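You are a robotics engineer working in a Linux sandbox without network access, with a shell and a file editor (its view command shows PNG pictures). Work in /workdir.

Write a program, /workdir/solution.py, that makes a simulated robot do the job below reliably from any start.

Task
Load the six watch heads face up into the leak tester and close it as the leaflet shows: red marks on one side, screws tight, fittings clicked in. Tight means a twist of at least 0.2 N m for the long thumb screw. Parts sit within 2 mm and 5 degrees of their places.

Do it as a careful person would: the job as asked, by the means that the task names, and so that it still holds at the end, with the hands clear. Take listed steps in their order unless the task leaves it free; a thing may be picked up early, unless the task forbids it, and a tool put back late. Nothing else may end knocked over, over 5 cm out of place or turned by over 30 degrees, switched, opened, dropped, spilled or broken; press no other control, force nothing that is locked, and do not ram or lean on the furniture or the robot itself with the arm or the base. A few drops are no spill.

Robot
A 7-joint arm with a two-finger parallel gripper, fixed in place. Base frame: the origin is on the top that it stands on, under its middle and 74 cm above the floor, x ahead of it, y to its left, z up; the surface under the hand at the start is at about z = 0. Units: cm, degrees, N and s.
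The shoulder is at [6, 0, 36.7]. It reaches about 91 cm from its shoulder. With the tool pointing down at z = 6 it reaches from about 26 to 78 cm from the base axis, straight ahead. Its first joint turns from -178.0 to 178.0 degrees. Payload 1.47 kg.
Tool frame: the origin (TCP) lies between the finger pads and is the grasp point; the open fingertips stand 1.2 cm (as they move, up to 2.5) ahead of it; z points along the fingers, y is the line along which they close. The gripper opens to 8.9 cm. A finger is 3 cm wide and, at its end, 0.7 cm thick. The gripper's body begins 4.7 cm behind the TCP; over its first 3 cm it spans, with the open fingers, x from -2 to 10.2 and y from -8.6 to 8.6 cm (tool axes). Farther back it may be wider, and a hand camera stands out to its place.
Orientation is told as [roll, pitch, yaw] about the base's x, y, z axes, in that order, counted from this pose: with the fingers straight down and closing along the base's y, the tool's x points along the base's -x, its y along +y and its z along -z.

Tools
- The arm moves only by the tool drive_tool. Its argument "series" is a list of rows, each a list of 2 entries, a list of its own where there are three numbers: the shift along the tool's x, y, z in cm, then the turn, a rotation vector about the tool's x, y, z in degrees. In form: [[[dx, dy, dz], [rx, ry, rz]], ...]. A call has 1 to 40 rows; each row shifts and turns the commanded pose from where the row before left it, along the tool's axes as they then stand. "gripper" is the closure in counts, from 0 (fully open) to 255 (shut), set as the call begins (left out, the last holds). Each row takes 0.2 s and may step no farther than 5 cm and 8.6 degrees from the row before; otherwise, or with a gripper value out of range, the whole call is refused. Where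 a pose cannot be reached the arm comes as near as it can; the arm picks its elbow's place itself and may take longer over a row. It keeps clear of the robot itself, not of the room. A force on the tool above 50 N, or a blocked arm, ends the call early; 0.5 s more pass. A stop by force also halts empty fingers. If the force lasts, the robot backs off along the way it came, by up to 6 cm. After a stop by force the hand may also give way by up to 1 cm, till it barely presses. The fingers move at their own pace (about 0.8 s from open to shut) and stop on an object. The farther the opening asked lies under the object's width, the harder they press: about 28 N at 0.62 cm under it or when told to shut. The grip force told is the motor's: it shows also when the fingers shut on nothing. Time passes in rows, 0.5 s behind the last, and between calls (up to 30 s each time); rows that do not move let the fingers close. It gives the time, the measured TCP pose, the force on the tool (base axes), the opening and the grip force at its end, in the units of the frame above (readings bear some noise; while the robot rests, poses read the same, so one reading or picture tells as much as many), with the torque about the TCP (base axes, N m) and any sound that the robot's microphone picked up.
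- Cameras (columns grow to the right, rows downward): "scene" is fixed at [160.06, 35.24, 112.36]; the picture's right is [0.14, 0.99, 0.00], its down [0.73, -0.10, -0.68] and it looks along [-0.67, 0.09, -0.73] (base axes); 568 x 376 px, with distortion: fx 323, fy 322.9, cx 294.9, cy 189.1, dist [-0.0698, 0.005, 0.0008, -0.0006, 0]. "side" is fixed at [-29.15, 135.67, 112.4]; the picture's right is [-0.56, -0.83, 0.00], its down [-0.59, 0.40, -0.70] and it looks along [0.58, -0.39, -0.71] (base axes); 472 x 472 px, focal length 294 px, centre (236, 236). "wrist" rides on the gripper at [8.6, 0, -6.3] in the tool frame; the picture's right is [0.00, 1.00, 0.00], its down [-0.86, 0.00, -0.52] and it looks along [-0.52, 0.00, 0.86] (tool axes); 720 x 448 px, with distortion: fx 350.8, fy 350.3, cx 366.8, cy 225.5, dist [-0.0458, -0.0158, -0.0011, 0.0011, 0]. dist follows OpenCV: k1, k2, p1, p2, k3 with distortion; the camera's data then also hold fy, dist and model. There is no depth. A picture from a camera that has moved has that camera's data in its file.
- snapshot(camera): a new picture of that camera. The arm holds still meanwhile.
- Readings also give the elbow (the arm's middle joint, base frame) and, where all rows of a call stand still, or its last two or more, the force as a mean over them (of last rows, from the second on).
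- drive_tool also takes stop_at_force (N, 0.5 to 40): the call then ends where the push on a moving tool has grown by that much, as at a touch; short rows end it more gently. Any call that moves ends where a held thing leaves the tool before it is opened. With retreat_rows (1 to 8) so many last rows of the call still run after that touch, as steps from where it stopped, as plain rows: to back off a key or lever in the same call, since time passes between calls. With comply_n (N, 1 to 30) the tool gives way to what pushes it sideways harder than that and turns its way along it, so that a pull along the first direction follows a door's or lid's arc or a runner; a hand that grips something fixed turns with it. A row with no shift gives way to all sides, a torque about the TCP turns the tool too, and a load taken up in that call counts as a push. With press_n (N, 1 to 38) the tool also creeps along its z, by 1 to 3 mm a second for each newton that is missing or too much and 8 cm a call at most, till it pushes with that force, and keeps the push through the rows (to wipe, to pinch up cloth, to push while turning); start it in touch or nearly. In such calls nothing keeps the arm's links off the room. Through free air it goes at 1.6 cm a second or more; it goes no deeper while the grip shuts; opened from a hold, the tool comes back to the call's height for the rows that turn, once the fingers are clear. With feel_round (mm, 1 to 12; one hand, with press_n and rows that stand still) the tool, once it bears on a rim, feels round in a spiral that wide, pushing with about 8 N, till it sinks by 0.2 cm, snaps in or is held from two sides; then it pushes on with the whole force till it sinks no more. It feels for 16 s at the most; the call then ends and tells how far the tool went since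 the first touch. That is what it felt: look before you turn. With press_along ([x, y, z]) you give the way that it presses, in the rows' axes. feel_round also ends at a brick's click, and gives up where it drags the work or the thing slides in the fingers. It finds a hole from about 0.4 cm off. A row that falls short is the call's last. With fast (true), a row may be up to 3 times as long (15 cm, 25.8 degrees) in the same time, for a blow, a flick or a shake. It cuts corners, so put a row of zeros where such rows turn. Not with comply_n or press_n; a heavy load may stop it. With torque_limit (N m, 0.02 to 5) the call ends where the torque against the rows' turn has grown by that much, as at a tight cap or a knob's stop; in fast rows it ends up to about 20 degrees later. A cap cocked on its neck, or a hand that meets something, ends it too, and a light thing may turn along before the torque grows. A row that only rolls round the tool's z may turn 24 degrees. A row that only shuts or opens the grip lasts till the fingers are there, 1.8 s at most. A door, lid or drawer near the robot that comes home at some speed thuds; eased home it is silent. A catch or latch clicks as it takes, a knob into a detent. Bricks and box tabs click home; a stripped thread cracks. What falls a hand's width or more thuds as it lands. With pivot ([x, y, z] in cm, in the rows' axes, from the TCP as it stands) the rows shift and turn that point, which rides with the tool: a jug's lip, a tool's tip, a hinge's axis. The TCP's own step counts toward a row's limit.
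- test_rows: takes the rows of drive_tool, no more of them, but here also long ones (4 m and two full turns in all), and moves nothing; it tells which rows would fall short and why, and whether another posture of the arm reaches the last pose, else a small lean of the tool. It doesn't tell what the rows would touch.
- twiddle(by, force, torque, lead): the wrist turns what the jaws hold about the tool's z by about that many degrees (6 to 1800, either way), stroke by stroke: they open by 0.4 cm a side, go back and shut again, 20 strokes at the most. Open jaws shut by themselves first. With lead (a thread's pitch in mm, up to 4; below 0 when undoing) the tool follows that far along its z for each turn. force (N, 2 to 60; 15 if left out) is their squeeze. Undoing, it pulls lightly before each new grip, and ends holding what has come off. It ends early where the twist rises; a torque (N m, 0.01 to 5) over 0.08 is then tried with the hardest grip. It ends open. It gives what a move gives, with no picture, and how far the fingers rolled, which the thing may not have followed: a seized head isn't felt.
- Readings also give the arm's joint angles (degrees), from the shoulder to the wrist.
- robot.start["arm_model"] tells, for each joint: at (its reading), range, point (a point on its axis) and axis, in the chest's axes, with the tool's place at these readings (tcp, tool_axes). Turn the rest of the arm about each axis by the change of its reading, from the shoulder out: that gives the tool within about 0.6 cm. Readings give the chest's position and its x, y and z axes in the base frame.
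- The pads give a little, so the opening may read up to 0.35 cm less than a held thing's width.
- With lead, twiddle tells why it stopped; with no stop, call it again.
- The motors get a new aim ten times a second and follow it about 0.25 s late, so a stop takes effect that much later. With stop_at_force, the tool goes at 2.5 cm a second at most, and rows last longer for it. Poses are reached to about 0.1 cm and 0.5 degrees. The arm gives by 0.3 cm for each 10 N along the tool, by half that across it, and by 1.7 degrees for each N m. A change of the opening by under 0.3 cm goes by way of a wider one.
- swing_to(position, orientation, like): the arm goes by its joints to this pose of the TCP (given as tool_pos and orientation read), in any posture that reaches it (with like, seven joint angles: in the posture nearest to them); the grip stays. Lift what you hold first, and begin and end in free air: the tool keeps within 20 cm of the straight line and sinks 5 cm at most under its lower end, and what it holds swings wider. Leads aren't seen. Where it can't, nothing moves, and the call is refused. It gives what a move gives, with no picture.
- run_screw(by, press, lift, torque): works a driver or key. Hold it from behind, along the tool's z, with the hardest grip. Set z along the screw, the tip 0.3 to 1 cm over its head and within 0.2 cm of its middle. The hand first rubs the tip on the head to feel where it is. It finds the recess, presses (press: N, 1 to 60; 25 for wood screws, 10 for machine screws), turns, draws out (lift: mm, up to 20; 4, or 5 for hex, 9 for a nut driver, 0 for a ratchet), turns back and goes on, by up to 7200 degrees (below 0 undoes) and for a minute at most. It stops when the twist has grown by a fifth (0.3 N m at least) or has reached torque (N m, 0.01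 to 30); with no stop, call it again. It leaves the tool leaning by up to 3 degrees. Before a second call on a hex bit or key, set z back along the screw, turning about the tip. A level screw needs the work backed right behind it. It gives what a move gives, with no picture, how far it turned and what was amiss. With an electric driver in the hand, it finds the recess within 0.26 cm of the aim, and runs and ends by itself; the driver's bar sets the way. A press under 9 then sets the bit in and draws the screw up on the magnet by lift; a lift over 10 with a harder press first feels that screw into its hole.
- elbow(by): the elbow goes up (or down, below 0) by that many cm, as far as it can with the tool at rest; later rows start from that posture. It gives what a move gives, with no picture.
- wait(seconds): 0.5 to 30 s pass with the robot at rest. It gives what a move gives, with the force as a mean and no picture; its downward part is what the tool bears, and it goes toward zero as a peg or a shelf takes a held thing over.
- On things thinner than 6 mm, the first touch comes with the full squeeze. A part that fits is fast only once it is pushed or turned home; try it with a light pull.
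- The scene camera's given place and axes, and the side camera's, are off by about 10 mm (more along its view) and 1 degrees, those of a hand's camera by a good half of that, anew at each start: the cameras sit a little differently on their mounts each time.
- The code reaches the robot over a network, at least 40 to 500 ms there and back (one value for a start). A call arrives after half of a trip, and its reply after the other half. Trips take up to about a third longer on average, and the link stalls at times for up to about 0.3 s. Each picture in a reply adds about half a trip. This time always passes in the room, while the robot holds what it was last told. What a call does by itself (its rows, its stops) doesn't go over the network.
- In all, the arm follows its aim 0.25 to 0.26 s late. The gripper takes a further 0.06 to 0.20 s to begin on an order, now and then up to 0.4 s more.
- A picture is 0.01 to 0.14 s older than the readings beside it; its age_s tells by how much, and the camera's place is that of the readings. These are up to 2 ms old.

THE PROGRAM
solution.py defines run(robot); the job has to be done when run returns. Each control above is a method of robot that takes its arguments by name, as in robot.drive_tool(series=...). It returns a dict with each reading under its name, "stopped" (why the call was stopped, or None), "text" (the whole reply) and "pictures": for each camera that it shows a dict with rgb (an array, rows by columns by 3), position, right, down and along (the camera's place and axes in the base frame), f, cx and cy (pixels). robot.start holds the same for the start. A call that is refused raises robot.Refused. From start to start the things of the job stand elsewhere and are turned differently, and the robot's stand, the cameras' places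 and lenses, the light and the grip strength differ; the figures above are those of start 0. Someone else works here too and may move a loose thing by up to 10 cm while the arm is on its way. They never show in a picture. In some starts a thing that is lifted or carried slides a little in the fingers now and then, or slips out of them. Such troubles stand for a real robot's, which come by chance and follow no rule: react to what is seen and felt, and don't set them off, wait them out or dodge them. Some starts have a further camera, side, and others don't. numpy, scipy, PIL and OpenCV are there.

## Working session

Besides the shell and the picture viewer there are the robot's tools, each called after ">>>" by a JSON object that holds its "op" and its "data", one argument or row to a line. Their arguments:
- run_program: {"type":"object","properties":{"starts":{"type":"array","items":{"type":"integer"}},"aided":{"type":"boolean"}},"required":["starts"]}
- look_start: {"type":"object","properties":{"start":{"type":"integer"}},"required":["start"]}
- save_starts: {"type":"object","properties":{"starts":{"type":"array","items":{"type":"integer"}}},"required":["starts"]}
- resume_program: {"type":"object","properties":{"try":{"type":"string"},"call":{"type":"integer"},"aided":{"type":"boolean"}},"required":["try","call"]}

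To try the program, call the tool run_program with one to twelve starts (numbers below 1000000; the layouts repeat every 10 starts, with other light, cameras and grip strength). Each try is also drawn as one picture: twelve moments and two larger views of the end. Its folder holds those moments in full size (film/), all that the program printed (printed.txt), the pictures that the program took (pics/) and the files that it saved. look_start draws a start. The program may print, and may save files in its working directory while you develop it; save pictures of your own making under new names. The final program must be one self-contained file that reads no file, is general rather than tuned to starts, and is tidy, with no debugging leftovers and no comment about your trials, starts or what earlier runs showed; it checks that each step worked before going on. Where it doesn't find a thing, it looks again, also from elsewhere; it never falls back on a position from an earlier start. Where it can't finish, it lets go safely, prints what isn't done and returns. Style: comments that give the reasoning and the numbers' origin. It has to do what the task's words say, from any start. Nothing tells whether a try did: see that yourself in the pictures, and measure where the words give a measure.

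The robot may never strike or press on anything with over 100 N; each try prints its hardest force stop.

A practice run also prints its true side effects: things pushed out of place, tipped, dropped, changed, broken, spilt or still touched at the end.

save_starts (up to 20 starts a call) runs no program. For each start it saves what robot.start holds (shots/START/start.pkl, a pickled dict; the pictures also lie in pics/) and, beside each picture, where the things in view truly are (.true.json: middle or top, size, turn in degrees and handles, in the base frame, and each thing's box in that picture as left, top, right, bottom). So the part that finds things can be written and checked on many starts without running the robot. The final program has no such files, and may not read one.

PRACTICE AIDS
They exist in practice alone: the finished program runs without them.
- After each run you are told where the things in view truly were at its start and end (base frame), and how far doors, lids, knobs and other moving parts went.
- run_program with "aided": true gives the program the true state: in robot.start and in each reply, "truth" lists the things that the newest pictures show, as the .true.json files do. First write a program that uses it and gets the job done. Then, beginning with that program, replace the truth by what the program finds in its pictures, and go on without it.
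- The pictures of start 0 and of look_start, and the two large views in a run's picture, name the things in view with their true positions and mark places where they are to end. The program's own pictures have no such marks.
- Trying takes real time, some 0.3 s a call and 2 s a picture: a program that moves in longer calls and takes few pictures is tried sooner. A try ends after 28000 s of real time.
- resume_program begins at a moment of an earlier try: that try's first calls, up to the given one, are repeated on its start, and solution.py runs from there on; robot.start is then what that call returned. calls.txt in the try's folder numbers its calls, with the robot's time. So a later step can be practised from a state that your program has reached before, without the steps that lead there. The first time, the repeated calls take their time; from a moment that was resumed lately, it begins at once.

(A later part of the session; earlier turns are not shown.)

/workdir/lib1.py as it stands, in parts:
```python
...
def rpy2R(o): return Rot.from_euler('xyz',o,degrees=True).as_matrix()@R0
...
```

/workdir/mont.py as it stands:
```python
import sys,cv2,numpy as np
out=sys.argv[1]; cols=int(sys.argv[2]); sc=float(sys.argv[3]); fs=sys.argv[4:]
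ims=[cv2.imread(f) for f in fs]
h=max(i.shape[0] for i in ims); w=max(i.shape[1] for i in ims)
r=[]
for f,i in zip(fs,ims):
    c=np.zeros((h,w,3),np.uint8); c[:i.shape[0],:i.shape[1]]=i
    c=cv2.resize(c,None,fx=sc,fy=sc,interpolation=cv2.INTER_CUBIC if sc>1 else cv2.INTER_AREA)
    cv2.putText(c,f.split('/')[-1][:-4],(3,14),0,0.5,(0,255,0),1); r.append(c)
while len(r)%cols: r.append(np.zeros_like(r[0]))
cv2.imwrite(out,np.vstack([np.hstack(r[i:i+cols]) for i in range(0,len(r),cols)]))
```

>>> {"op": "run_program", "data": {
  "starts": [2],
  "aided": true
}}

```text
start 2: the program ran to its end; ended at 168 s after 108 calls; force stops 0; side effects: none; picture: runs/005_start2/film.png
truly, at the start (base frame, cm): round watch rack middle [0.7, -46.5, 1.8], turned 1.0 degrees; round watch rack middle [15.1, -46.3, 1.8], turned 1.0 degrees; clear chamber tube middle [15.9, -31.7, 3.1], turned 1.0 degrees; blue chamber lid middle [0.3, -31.9, 2.2], turned 1.0 degrees; sealed watch head middle [51.8, -50.7, 1.5], turned 68.0 degrees; sealed watch head middle [59.3, -51.1, 1.5], turned 91.0 degrees; sealed watch head middle [66.7, -51.4, 1.5], turned 114.0 degrees; sealed watch head middle [52.1, -43.8, 1.5], turned 137.0 degrees; sealed watch head middle [59.5, -44.1, 1.5], turned 160.0 degrees; sealed watch head middle [67.0, -44.4, 1.5], turned -177.0 degrees; long thumb screw middle [51.8, -29.0, 4.4], turned -2.0 degrees; long thumb screw middle [57.4, -29.3, 4.4], turned -2.0 degrees; long thumb screw middle [63.0, -29.5, 4.4], turned -2.0 degrees; long thumb screw middle [68.6, -29.7, 4.4], turned -2.0 degrees; pressure gauge middle [59.9, -36.4, 2.4], turned -2.0 degrees; red bleed valve middle [52.4, -36.1, 2.3], turned -2.0 degrees
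truly, at the end (base frame, cm): round watch rack middle [0.7, -46.5, 1.8], turned 1.0 degrees; round watch rack middle [15.1, -46.3, 1.8], turned 1.0 degrees; clear chamber tube middle [15.9, -31.7, 3.1], turned 1.0 degrees; blue chamber lid middle [0.3, -31.9, 2.2], turned 1.0 degrees; sealed watch head middle [51.8, -50.7, 1.5], turned 68.0 degrees; sealed watch head middle [59.3, -51.1, 1.5], turned 91.0 degrees; sealed watch head middle [66.7, -51.4, 1.5], turned 114.0 degrees; sealed watch head middle [52.1, -43.8, 1.5], turned 137.0 degrees; sealed watch head middle [59.5, -44.1, 1.5], turned 160.0 degrees; sealed watch head middle [67.0, -44.4, 1.5], turned -177.0 degrees; long thumb screw middle [51.8, -29.0, 4.4], turned -2.0 degrees; long thumb screw middle [57.4, -29.3, 4.4], turned -2.0 degrees; long thumb screw middle [63.0, -29.5, 4.4], turned -2.0 degrees; long thumb screw middle [68.6, -29.7, 4.4], turned -2.0 degrees; pressure gauge middle [59.9, -36.4, 2.4], turned -2.0 degrees; red bleed valve middle [52.4, -36.1, 2.3], turned -2.0 degrees
[12.4, -27.12, 13.85]
orientation: [0.7, 28.4, 103.2]
ft_force: [0.4, -0.7, 0.3]
wrist_torque: [0.0, -0.01, 0.0]
grip_width: 8.89
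finger_force: 0.0
joint angles: [99.4, 8.8, -176.5, 162.5, -176.5, 2.2, 176.5]
elbow: [6.55, -0.85, 66.41]
out of reach, approached as far as the arm can: row 1 (row 1: joint 3, 5, 7 at its end (1 is at the shoulder); short by 2.9 cm and 7.0 degrees)
joints allow a turn about the tool's z of: [0.0, -350.0]
chest position: [0.01, 0.0, 36.71]
chest axes: [[1.0, 0.0, 0.0], [0.0, 1.0, 0.0], [0.0, 0.0, 1.0]]
go [  2.38 -31.9   12.55] [ 0 10  0] err [-0.07 -0.03  0.05] [ 0.3  0.1 -0.4] None [52.0, 1.2, -145.9, 158.7, -23.7, 23.9, 108.4] [-0.2, -0.3, -0.9] 8.89
go [ 25 -42  25] [  0  20 120] err [-0.13 -0.15  0.  ] [ 0.  -0.3  0. ] None [83.2, 6.5, -148.7, 144.2, 13.4, 22.2, -16.7] [-0.2, -0.5, -0.9] 8.89
go [ 55 -45  25] [  0  20 120] err [-0.07 -0.34 -0.21] [ 0.  -0.2 -0.1] None [115.3, -33.6, -151.7, 94.0, -33.2, 40.6, 39.7] [-0.2, 0.4, 0.1] 8.89
go [ 54.25 -34.68  23.07] [  0  31 150] err [-0.14 -0.18 -0.08] [-0.2 -0.1 -0.2] None [103.4, -22.6, -142.4, 123.8, -38.3, 9.5, 21.6] [-0.4, 0.7, 0.4] 8.89
go [ 60.   -41.76  21.83] [ 0  0 90] err [-0.07 -0.27 -0.18] [ 0.1 -0.5 -0.3] None [126.2, -54.8, -149.8, 58.2, -25.1, 73.0, 63.0] [0.4, -0.1, -0.1] 8.89
go [ 59.62 -38.14  19.31] [  0  10 200] err [-0.09 -0.35 -0.17] [-0.2 -0.2 -0.3] None [106.3, -55.4, -126.7, 80.0, -39.1, 59.4, -37.4] [0.1, -0.2, 1.1] 8.89
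go [ 51.26 -44.27   8.11] [  0  31 150] err [-0.15 -0.29 -0.26] [-0.4 -0.4 -0.6] None [111.3, -48.2, -162.7, 107.8, -50.9, -2.6, 21.8] [-0.2, 1.4, 0.0] 8.89
go [ 56.   -45.46  10.06] [ 0  0 90] err [-0.22 -0.13 -0.12] [ 0.4 -0.5 -0.4] None [120.7, -61.8, -151.7, 65.8, -28.9, 59.7, 61.3] [-0.7, 0.5, 0.1] 8.89
go [ 57.97 -32.1   15.1 ] [  0  31 150] err [-0.11 -0.09 -0.19] [-0.2 -0.3 -0.1] None [116.0, -36.1, -152.7, 114.3, -72.6, 8.0, 54.9] [0.0, 0.0, -0.1] 8.89
go [ 63.   -38.43  18.05] [  0 -10  90] err [-0.01 -0.32 -0.12] [ 0.4 -0.3 -0.1] None [131.7, -70.1, -144.1, 36.5, -25.1, 84.9, 61.3] [1.2, -0.4, -0.2] 8.89
go [ 50.64 -32.06  14.03] [  0  20 150] err [-0.08 -0.1   0.03] [-0.1 -0.3  0. ] None [99.7, -32.8, -139.4, 123.7, -55.0, 17.9, 33.2] [0.1, 0.0, -0.6] 8.89
go [ 54.   -36.84  16.24] [  0 -10  90] err [-0.01 -0.31 -0.22] [ 0.2 -0.1 -0.5] None [112.4, -49.2, -141.8, 82.7, -22.5, 63.9, 63.3] [-0.5, -0.2, 0.5] 8.89
50 7.21 0.0 150.3
100 5.39 0.1 152.3
150 3.7 0.0 154.4
200 1.86 0.1 158.3
230 0.78 0.0 160.2
255 0.0 18.8 162.2
```

```bash
cd /workdir/runs/005_start2; grep -E "^go|out of" printed.txt | cut -c1-200; cd pics; F=($(ls *_wrist.png)); python3 /workdir/mont.py /workdir/v/m.png 3 0.85 ${F[@]:1:21}
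```

```text
go [ 30 -42  32] [0 0 0] err [ 0.15  0.   -0.03] [-0.1  0.1 -0.1] None [-69.7, 3.3, 9.9, 114.4, -0.8, 62.4, 120.6] [-0.2, -0.1, 0.1] 8.89
go [ 40.98 -34.26  31.53] [ 0 31 30] err [-0.02 -0.1   0.02] [-0.1 -0.2 -0.1] None [-52.3, 16.0, 23.0, 101.7, -32.6, 82.5, 130.7] [0.2, 0.2, -0.6] 8.89
go [ 30.23 -32.91  21.57] [  0  31 130] err [ 0.02 -0.06 -0.11] [0.1 0.  0.1] None [-36.1, -9.4, -28.3, 162.3, -39.3, -5.2, 24.7] [0.5, 0.7, 0.4] 8.89
go [ 29.41 -42.27  21.57] [  0  31 220] err [ 0.09  0.13 -0.13] [-0.1  0.   0.1] None [41.6, -60.5, -99.7, 112.8, -32.3, 64.9, -85.1] [-0.3, -0.8, 0.2] 8.89
go [ 34.5  -33.36  22.12] [  0   0 270] err [-0.02  0.01 -0.02] [-0.1  0.   0. ] None [48.6, -47.7, -88.8, 128.2, -54.0, 66.2, -100.6] [0.2, 0.1, 0.1] 8.89
go [ 38.26 -38.    20.33] [  0   0 180] err [ 0.08 -0.07 -0.09] [ 0.   0.1 -0.2] None [68.1, -35.8, -111.2, 117.5, -41.1, 55.7, -21.1] [0.9, -1.1, 0.4] 8.89
go [ 34.5  -41.76  20.33] [ 0  0 90] err [ 0.05 -0.05 -0.02] [-0.2 -0.2 -0.2] None [75.3, -25.4, -127.4, 117.2, -26.1, 49.8, 52.7] [-0.2, -0.6, 0.4] 8.89
go [ 30.74 -38.    20.33] [0 0 0] err [ 0.02  0.08 -0.11] [-0.1  0.   0.1] None [79.7, -10.2, -136.1, 130.4, -10.5, 42.7, 130.8] [0.3, -0.9, 0.4] 8.89
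go [ 40.3 -38.   11.6] [ 0 31  0] err [ 0.03 -0.06 -0.07] [0.1 0.  0. ] None [117.8, -47.7, -150.6, 89.5, -39.6, 79.6, 162.5] [-0.1, 0.5, -0.1] 8.89
go [ 33.6  -36.44  13.01] [  0  10 120] err [-0.07  0.1   0.03] [-0.1  0.   0.1] None [68.9, -26.6, -125.8, 136.5, -53.4, 26.2, 46.3] [-0.6, -0.2, 0.5] 8.89
go [ 33.6  -39.56  13.01] [  0  10 240] err [-0.03  0.03 -0.07] [ 0.  -0.1  0. ] None [57.1, -58.9, -107.8, 117.0, -56.2, 60.3, -82.0] [-0.1, 0.2, -0.4] 8.89
go [ 31.77 -33.26   7.61] [  0  31 120] err [-0.08 -0.07  0.08] [-0.1  0.3 -0.2] None [53.5, -46.9, -118.0, 145.8, -131.6, 37.2, 104.4] [0.1, 0.5, 1.1] 8.89
go [ 25 -42  22] [  0  20 120] err [ 0.09  0.02 -0.07] [0.  0.3 0. ] None [20.7, -30.2, -90.1, 141.6, -59.2, 29.5, 35.8] [0.2, -0.8, 0.0] 8.89
go [ 14.14 -40.83   9.11] [  0  31 100] err [ 0.02  0.19 -0.1 ] [-0.1  0.3  0. ] None [28.1, -39.0, -120.2, 145.7, -133.8, 26.7, 104.2] [-0.2, -0.3, 0.7] 8.89
go [ 12.5  -46.76  10.63] [  0  10 190] err [-0.06  0.01  0.06] [-0.1 -0.1  0. ] None [88.9, -47.2, -175.9, 86.7, -170.9, -48.1, 75.5] [0.8, 0.3, 1.4] 8.89
go [ 17.7  -45.84  10.63] [ 0 10 10] err [-3.18 -0.42  0.02] [ -1.6   0.9 105.7] None [94.2, -37.2, -176.5, 101.8, -174.4, -31.3, 156.4] [1.1, 0.6, 1.6] 8.89
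out of reach, approached as far as the arm can: row 10 (row 10: joint 3, 5 at its end (1 is at the shoulder); short by 0.3 cm and 5.0 degrees)
go [ 15.32 -47.54  10.93] [  0 -15 100] err [-0.87  1.17 -0.31] [-3.1 23.4 13.8] None [93.9, -39.6, -176.5, 98.1, -174.4, -35.4, 158.0] [0.0, 0.2, -0.5] 8.89
out of reach, approached as far as the arm can: row 1 (row 1: joint 3, 5 at its end (1 is at the shoulder); short by 0.3 cm and 5.0 degrees)
go [ 14.89 -25.98  14.1 ] [  0  31 100] err [ 0.12 -0.08  0.03] [0.  0.2 0. ] None [88.9, 12.6, -158.5, 165.5, -165.2, 4.5, 176.0] [0.7, 0.1, 0.1] 8.89
go [ 16.12 -31.66  15.65] [  0   0 190] err [-0.92  5.16 -1.43] [  0.3  28.6 -83.2] None [103.2, 9.5, -175.0, 162.3, -173.3, 1.5, 174.9] [0.1, -0.1, -0.5] 8.89
out of reach, approached as far as the arm can: row 2 (row 2: joint 3, 5, 7 at its end (1 is at the shoulder); short by 0.5 cm and 7.0 degrees)
go [  0.3 -26.1  12.1] [ 0 31 90] err [12.28 -0.85  1.77] [ 0.8 -2.1 13.7] None [100.1, 9.4, -176.7, 163.2, -176.5, 2.7, 176.5] [0.3, 0.2, -0.7] 8.89
out of reach, approached as far as the arm can: row 1 (row 1: joint 3, 5, 7 at its end (1 is at the shoulder); short by 1.2 cm and 1.0 degrees)
go [  0.09 -31.9   12.75] [  0   0 180] err [12.52  4.94  1.09] [  0.9  28.9 -76.3] None [99.8, 9.3, -176.3, 163.2, -176.0, 2.8, 176.0] [0.5, -0.8, 0.7] 8.89
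out of reach, approached as far as the arm can: row 1 (row 1: joint 3, 5, 7 at its end (1 is at the shoulder); short by 1.1 cm and 7.0 degrees)
go [  0.3  -31.69  12.75] [ 0  0 90] err [12.1   4.57  1.1 ] [ 0.7 28.4 13.2] None [99.4, 8.8, -176.5, 162.5, -176.5, 2.2, 176.5] [0.4, -0.7, 0.3] 8.89
out of reach, approached as far as the arm can: row 1 (row 1: joint 3, 5, 7 at its end (1 is at the shoulder); short by 2.9 cm and 7.0 degrees)
go [  2.38 -31.9   12.55] [ 0 10  0] err [-0.07 -0.03  0.05] [ 0.3  0.1 -0.4] None [52.0, 1.2, -145.9, 158.7, -23.7, 23.9, 108.4] [-0.2, -0.3, -0.9] 8.89
go [ 25 -42  25] [  0  20 120] err [-0.13 -0.15  0.  ] [ 0.  -0.3  0. ] None [83.2, 6.5, -148.7, 144.2, 13.4, 22.2, -16.7] [-0.2, -0.5, -0.9] 8.89
go [ 55 -45  25] [  0  20 120] err [-0.07 -0.34 -0.21] [ 0.  -0.2 -0.1] None [115.3, -33.6, -151.7, 94.0, -33.2, 40.6, 39.7] [-0.2, 0.4, 0.1] 8.89
go [ 54.25 -34.68  23.07] [  0  31 150] err [-0.14 -0.18 -0.08] [-0.2 -0.1 -0.2] None [103.4, -22.6, -142.4, 123.8, -38.3, 9.5, 21.6] [-0.4, 0.7, 0.4] 8.89
go [ 60.   -41.76  21.83] [ 0  0 90] err [-0.07 -0.27 -0.18] [ 0.1 -0.5 -0.3] None [126.2, -54.8, -149.8, 58.2, -25.1, 73.0, 63.0] [0.4, -0.1, -0.1] 8.89
go [ 59.62 -38.14  19.31] [  0  10 200] err [-0.09 -0.35 -0.17] [-0.2 -0.2 -0.3] None [106.3, -55.4, -126.7, 80.0, -39.1, 59.4, -37.4] [0.1, -0.2, 1.1] 8.89
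go [ 51.26 -44.27   8.11] [  0  31 150] err [-0.15 -0.29 -0.26] [-0.4 -0.4 -0.6] None [111.3, -48.2, -162.7, 107.8, -50.9, -2.6, 21.8] [-0.2, 1.4, 0.0] 8.89
go [ 56.   -45.46  10.06] [ 0  0 90] err [-0.22 -0.13 -0.12] [ 0.4 -0.5 -0.4] None [120.7, -61.8, -151.7, 65.8, -28.9, 59.7, 61.3] [-0.7, 0.5, 0.1] 8.89
go [ 57.97 -32.1   15.1 ] [  0  31 150] err [-0.11 -0.09 -0.19] [-0.2 -0.3 -0.1] None [116.0, -36.1, -152.7, 114.3, -72.6, 8.0, 54.9] [0.0, 0.0, -0.1] 8.89
go [ 63.   -38.43  18.05] [  0 -10  90] err [-0.01 -0.32 -0.12] [ 0.4 -0.3 -0.1] None [131.7, -70.1, -144.1, 36.5, -25.1, 84.9, 61.3] [1.2, -0.4, -0.2] 8.89
go [ 50.64 -32.06  14.03] [  0  20 150] err [-0.08 -0.1   0.03] [-0.1 -0.3  0. ] None [99.7, -32.8, -139.4, 123.7, -55.0, 17.9, 33.2] [0.1, 0.0, -0.6] 8.89
go [ 54.   -36.84  16.24] [  0 -10  90] err [-0.01 -0.31 -0.22] [ 0.2 -0.1 -0.5] None [112.4, -49.2, -141.8, 82.7, -22.5, 63.9, 63.3] [-0.5, -0.2, 0.5] 8.89
```

View /workdir/v/m.png

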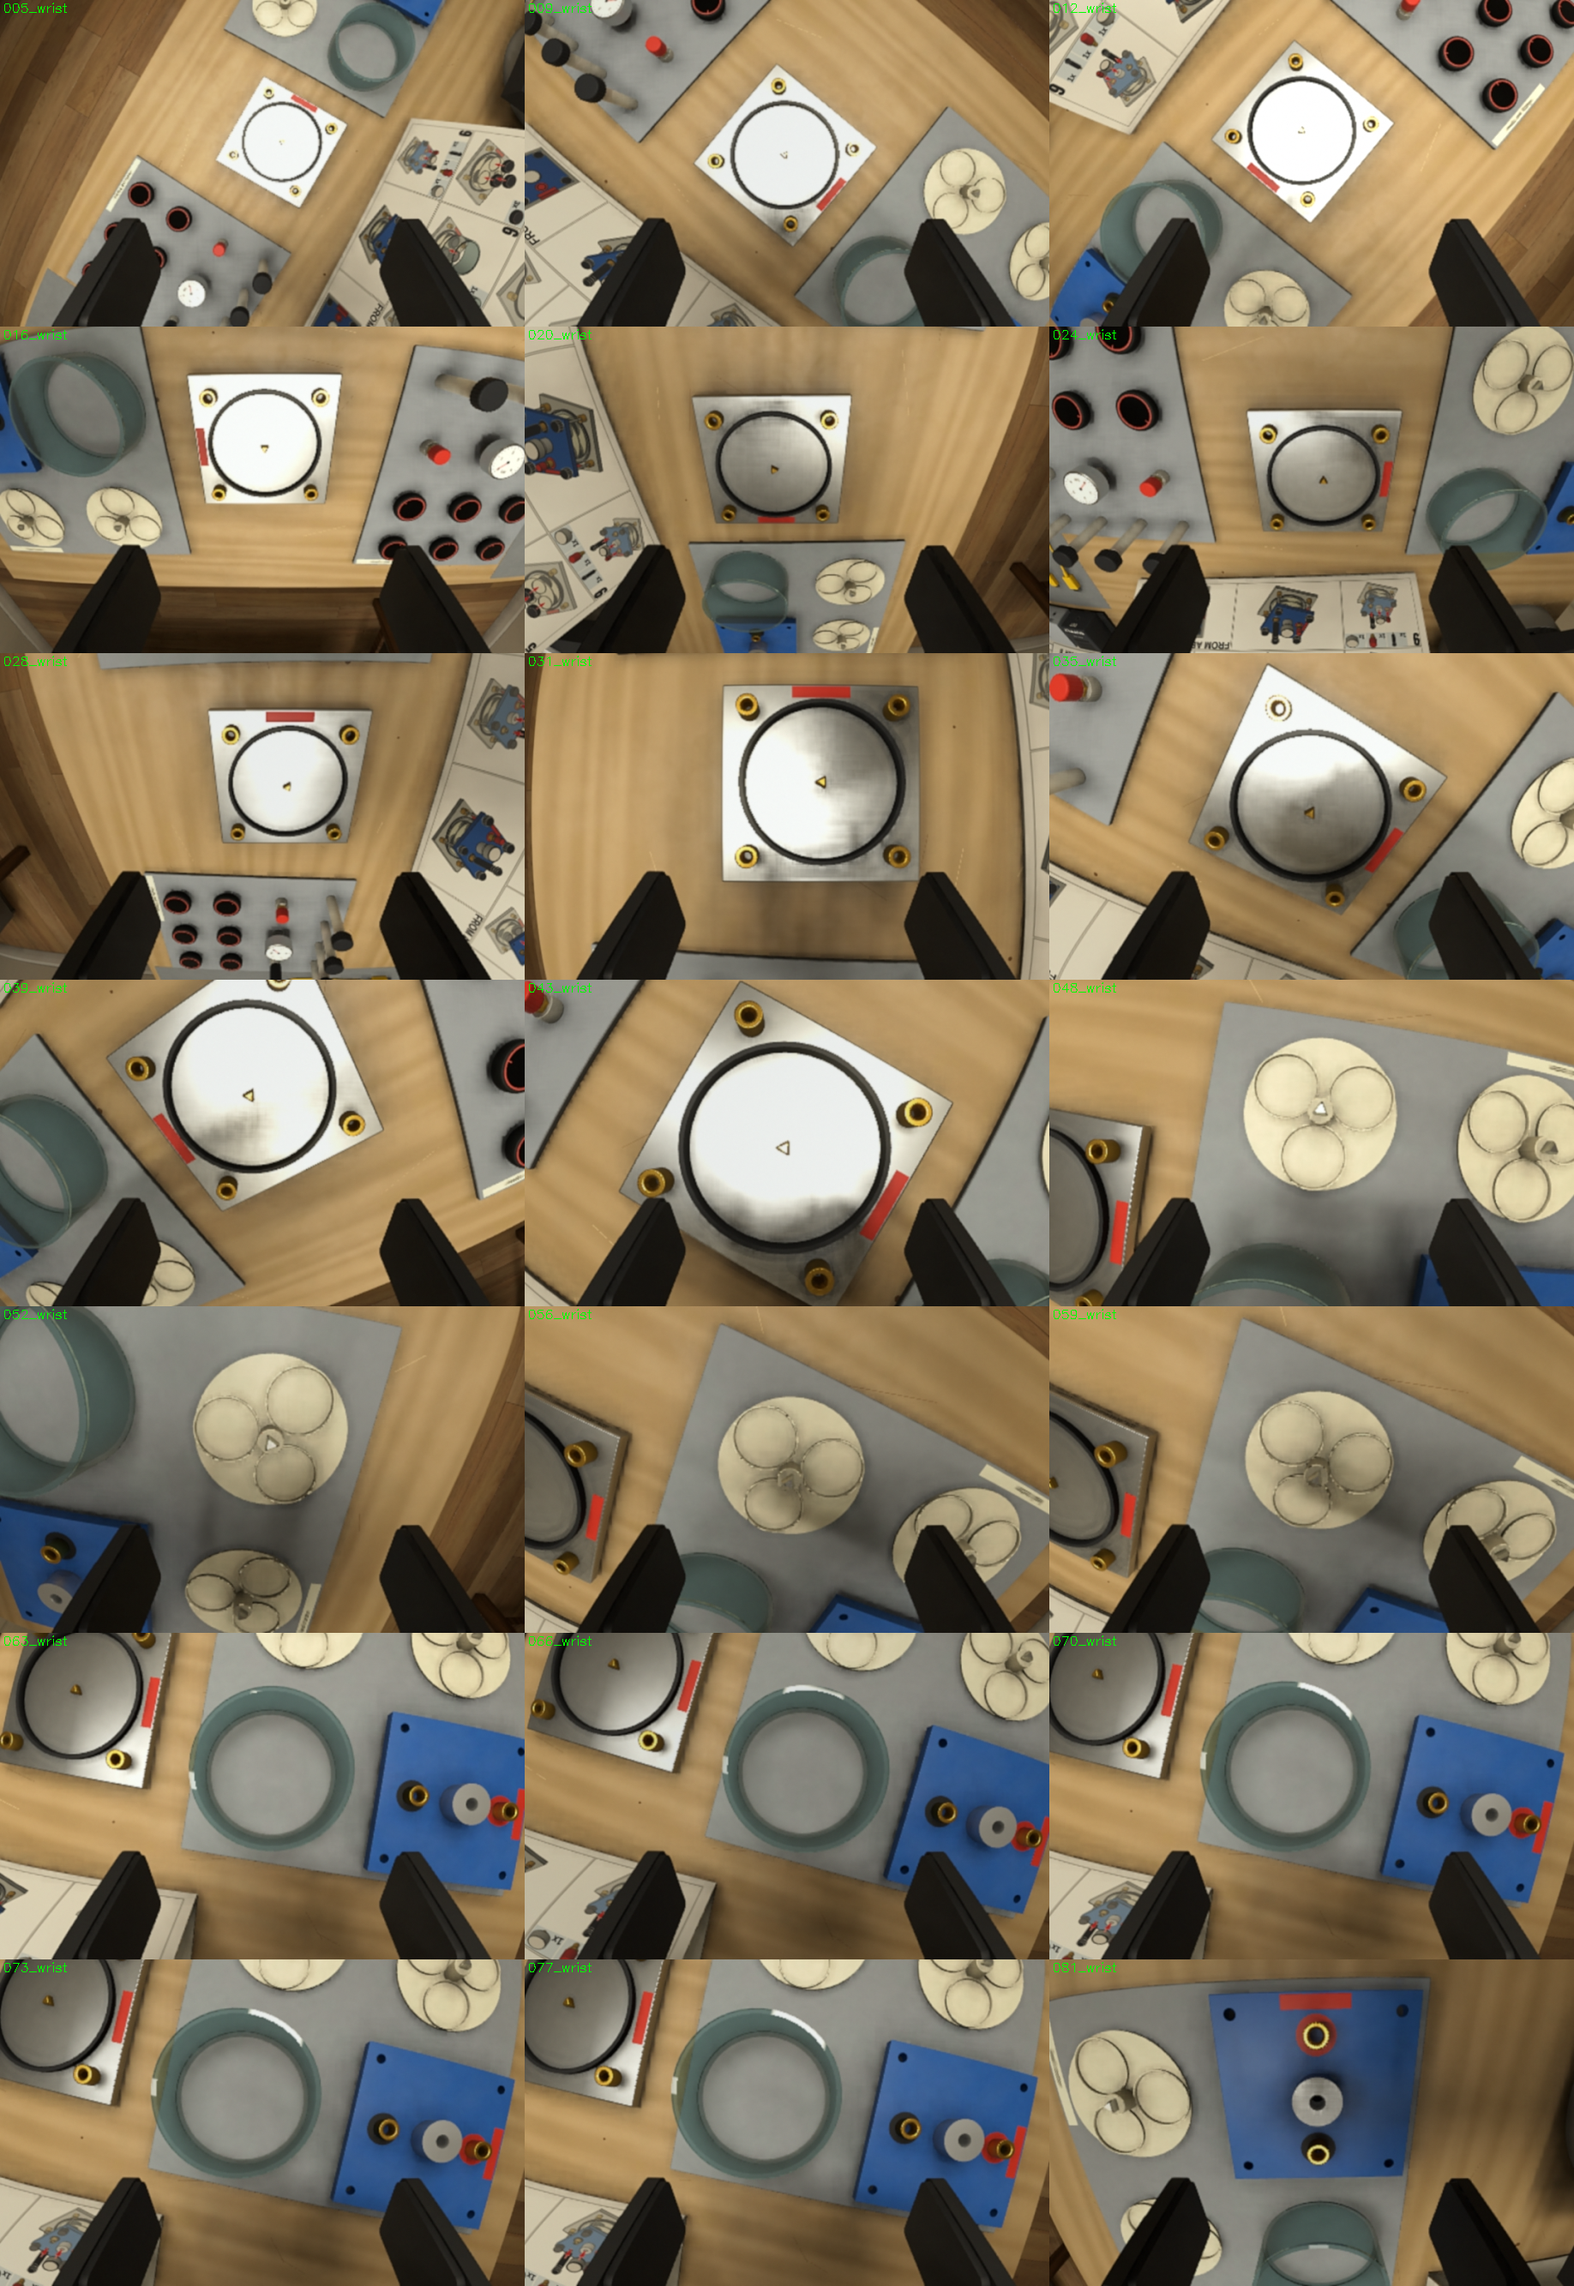

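```bash
cd /workdir/runs/005_start2/pics; F=($(ls *_wrist.png)); python3 /workdir/mont.py /workdir/v/m.png 3 0.9 ${F[@]:22:11} $(ls *_scene.png | tail -1)
```

```text
(no output)
```

View /workdir/v/m.png

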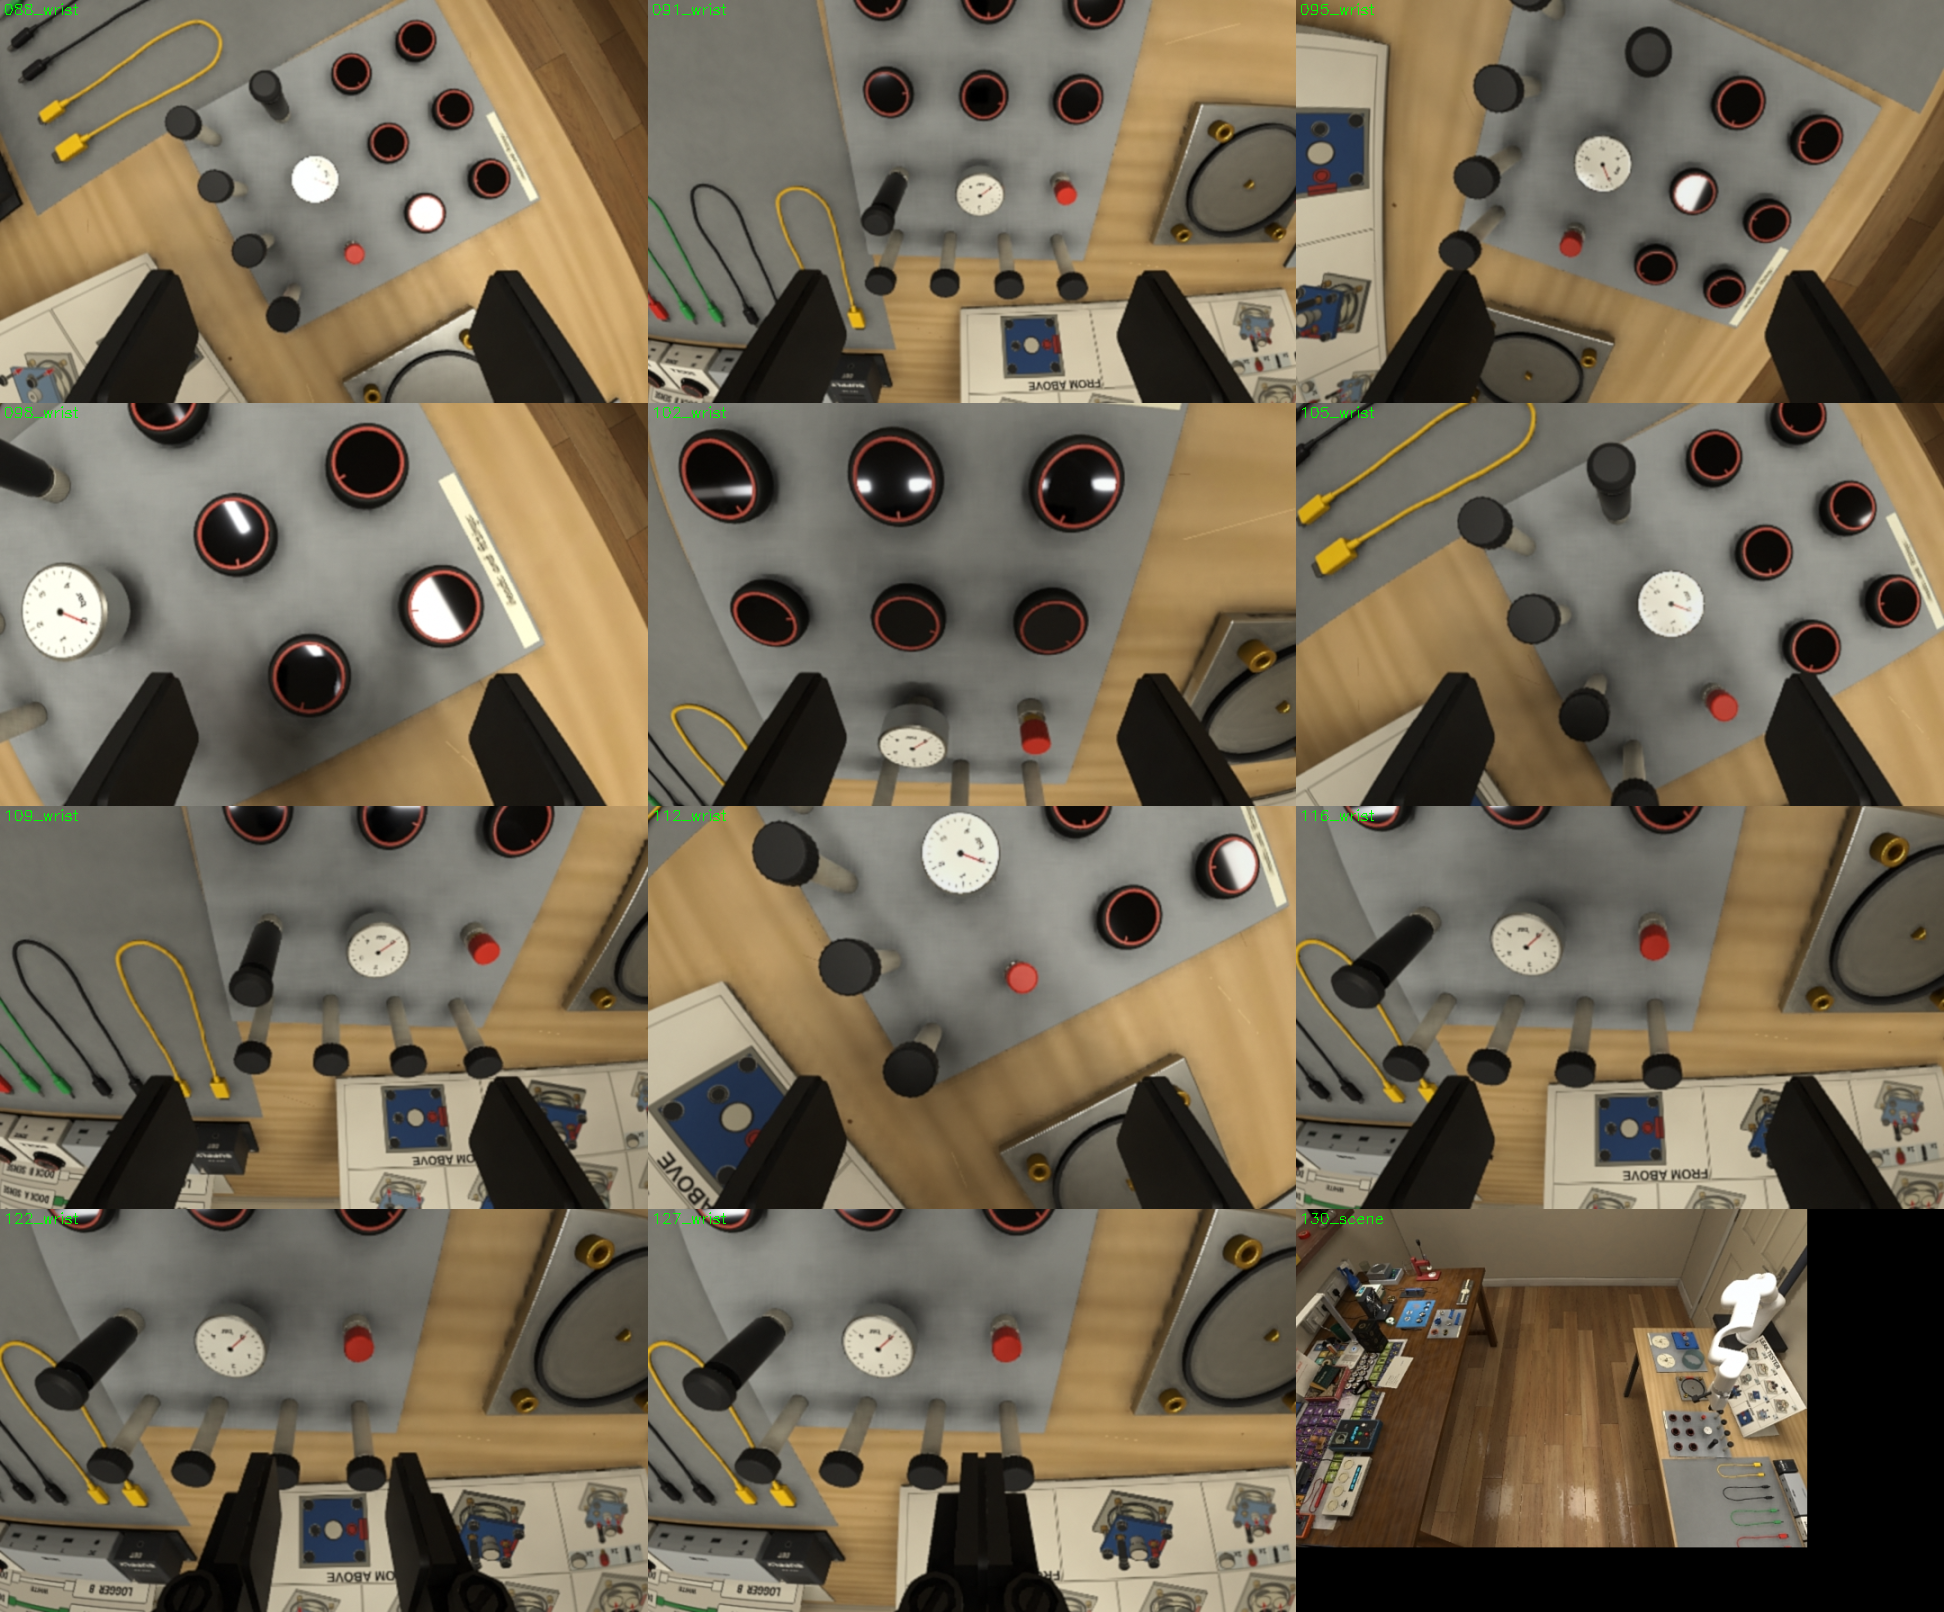

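```bash
cd /workdir; cat > ba.py <<'EOF'
import numpy as np, cv2, pickle, glob, sys
from scipy.spatial.transform import Rotation as Rot
from scipy.optimize import least_squares
np.set_printoptions(suppress=True,precision=3,linewidth=160)
def load(d):
    return [pickle.load(open(f,'rb')) for f in sorted(glob.glob(d+'/s[0-9]*.pkl'))]
def K(p): return np.array([[p['f'],0,p['cx']],[0,p['fy'],p['cy']],[0,0,1]])
def pose(p,m):
    R=np.array([p['right'],p['down'],p['along']]).T
    U,_,V=np.linalg.svd(R); R=U@V
    return np.array(p['position'])+R@m[:3], R@Rot.from_rotvec(np.radians(m[3:6])).as_matrix()
def proj(p,m,X):
    c,R=pose(p,m); Y=(np.asarray(X,float)-c)@R
    x=Y[...,0]/Y[...,2]; y=Y[...,1]/Y[...,2]; r2=x*x+y*y
    k1,k2,p1,p2,k3=p['dist']; g=1+k1*r2+k2*r2*r2
    return np.stack([p['f']*(x*g+2*p1*x*y+p2*(r2+2*x*x))+p['cx'],p['fy']*(y*g+p1*(r2+2*y*y)+2*p2*x*y)+p['cy']],-1)
def ortho(p,m,c,z,half,res,yaw=0):
    n=int(2*half/res); u=(np.arange(n)-n/2)*res
    U,V=np.meshgrid(u,-u); a=np.radians(yaw)
    X=np.stack([c[0]+U*np.cos(a)-V*np.sin(a),c[1]+U*np.sin(a)+V*np.cos(a),U*0+z],-1)
    q=proj(p,m,X).astype(np.float32)
    return cv2.remap(p['rgb'],q[...,0],q[...,1],cv2.INTER_CUBIC)
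if __name__=='__main__':
    S=load(sys.argv[1])[:int(sys.argv[2])]
    sift=cv2.SIFT_create(contrastThreshold=0.008,enable_precise_upscale=True)
    F=[]
    for s in S:
        p=s['pic']; g=cv2.cvtColor(p['rgb'],cv2.COLOR_RGB2GRAY)
        mask=np.full(g.shape,255,np.uint8); mask[285:,:]=0; mask[285:,250:490]=255
        k,d=sift.detectAndCompute(g,mask)
        u=cv2.undistortPointsIter(np.array([q.pt for q in k])[:,None],K(p),np.array(p['dist']),None,None,(3,30,1e-9))[:,0]
        F.append((np.c_[u,np.ones(len(u))],d))
    M=[]
    for i in range(len(S)):
        for j in range(i):
            if np.linalg.norm(S[i]['pic']['position']-S[j]['pic']['position'])<4: continue
            mm=[a for a,b in cv2.BFMatcher().knnMatch(F[i][1],F[j][1],2) if a.distance<0.7*b.distance]
            if mm: M.append((i,j,F[i][0][[a.queryIdx for a in mm]],F[j][0][[a.trainIdx for a in mm]]))
    def res(m):
        P=[pose(s['pic'],m) for s in S]; out=[]
        for i,j,a,b in M:
            a=a@P[i][1].T;b=b@P[j][1].T;t=P[j][0]-P[i][0]
            na=np.cross(t,b); nb=np.cross(t,a)
            out.append(350*(a*na).sum(1)/np.sqrt((na**2).sum(1)+(nb**2).sum(1)))
        return np.concatenate(out)
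    m=np.zeros(6)
    for sc in (8,3,1,0.4):
        m=least_squares(res,m,loss='cauchy',f_scale=sc).x; r=res(m)
        print(m,len(r),(abs(r)<2).sum(),np.median(abs(r[abs(r)<2])))
    np.save(sys.argv[1]+'/m.npy',m)
    p=S[0]['pic']; 
    from lib1 import rpy2R
    for s in S[:6]:
        R=rpy2R(s['ori']); print(R.T@(s['pic']['position']-s['pos']),R.T@s['pic']['along'],R.T@s['pic']['right'])
EOF
python3 ba.py runs/005_start2 31
```

```text
[-0.043  0.597  0.975  0.352 -0.157  0.162] 10466 2382 0.5620254674218829
[-0.061  0.44   1.145  0.077 -0.129 -0.005] 10466 2418 0.34113171688669586
[-0.064  0.386  1.177 -0.024 -0.132 -0.034] 10466 2414 0.2943914941958974
[-0.065  0.38   1.178 -0.035 -0.135 -0.029] 10466 2411 0.2920132436855633
[ 8.648  0.013 -6.309] [-0.517 -0.     0.856] [-0.  1. -0.]
[ 8.598  0.049 -6.337] [-0.517 -0.     0.856] [-0.001  1.     0.   ]
[ 8.589  0.011 -6.316] [-0.517 -0.001  0.856] [-0.  1.  0.]
[ 8.601 -0.016 -6.325] [-0.517 -0.001  0.856] [-0.001  1.     0.   ]
[ 8.601  0.03  -6.305] [-0.518 -0.001  0.855] [-0.     1.     0.001]
[ 8.648  0.038 -6.31 ] [-0.517  0.001  0.856] [ 0.     1.    -0.001]
```

```bash
cd /workdir; cat > t1.py <<'EOF'
from ba import *
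d='runs/005_start2'; S=load(d); m=np.load(d+'/m.npy')
def tile(i,c,z,half,px=600,yaw=0):
    res=2*half/px
    im=ortho(S[i]['pic'],m,c,z,half,res,yaw)[:,:,::-1].copy()[:px,:px]
    im=cv2.resize(im,(px,px))
    for k in range(-int(half),int(half)+1):
        x=int(round(px/2+k/res)); cv2.line(im,(x,0),(x,8),(0,255,0)); cv2.line(im,(0,x),(8,x),(0,255,0))
    cv2.drawMarker(im,(px//2,px//2),(0,255,0),cv2.MARKER_CROSS,8)
    cv2.putText(im,f'{i} z={z} {c}',(12,24),0,0.5,(0,255,0)); return im
if __name__=='__main__':
    T=[tile(7,[34.5,-37.5],1.2,8.5),tile(8,[34.5,-37.5],1.2,8.5),tile(5,[34.5,-37.5],1.2,8.5),
       tile(11,[15.1,-46.3],0.9,6),tile(12,[15.1,-46.3],0.9,6),tile(13,[15.1,-46.3],0.9,6),
       tile(20,[0.3,-31.9],1.8,8),tile(15,[0.3,-31.9],1.8,8),tile(15,[15.9,-31.7],5.6,7)]
    cv2.imwrite('v/m.png',np.vstack([np.hstack(T[i:i+3]) for i in (0,3,6)]))
EOF
python3 t1.py
```

```text
(no output)
```

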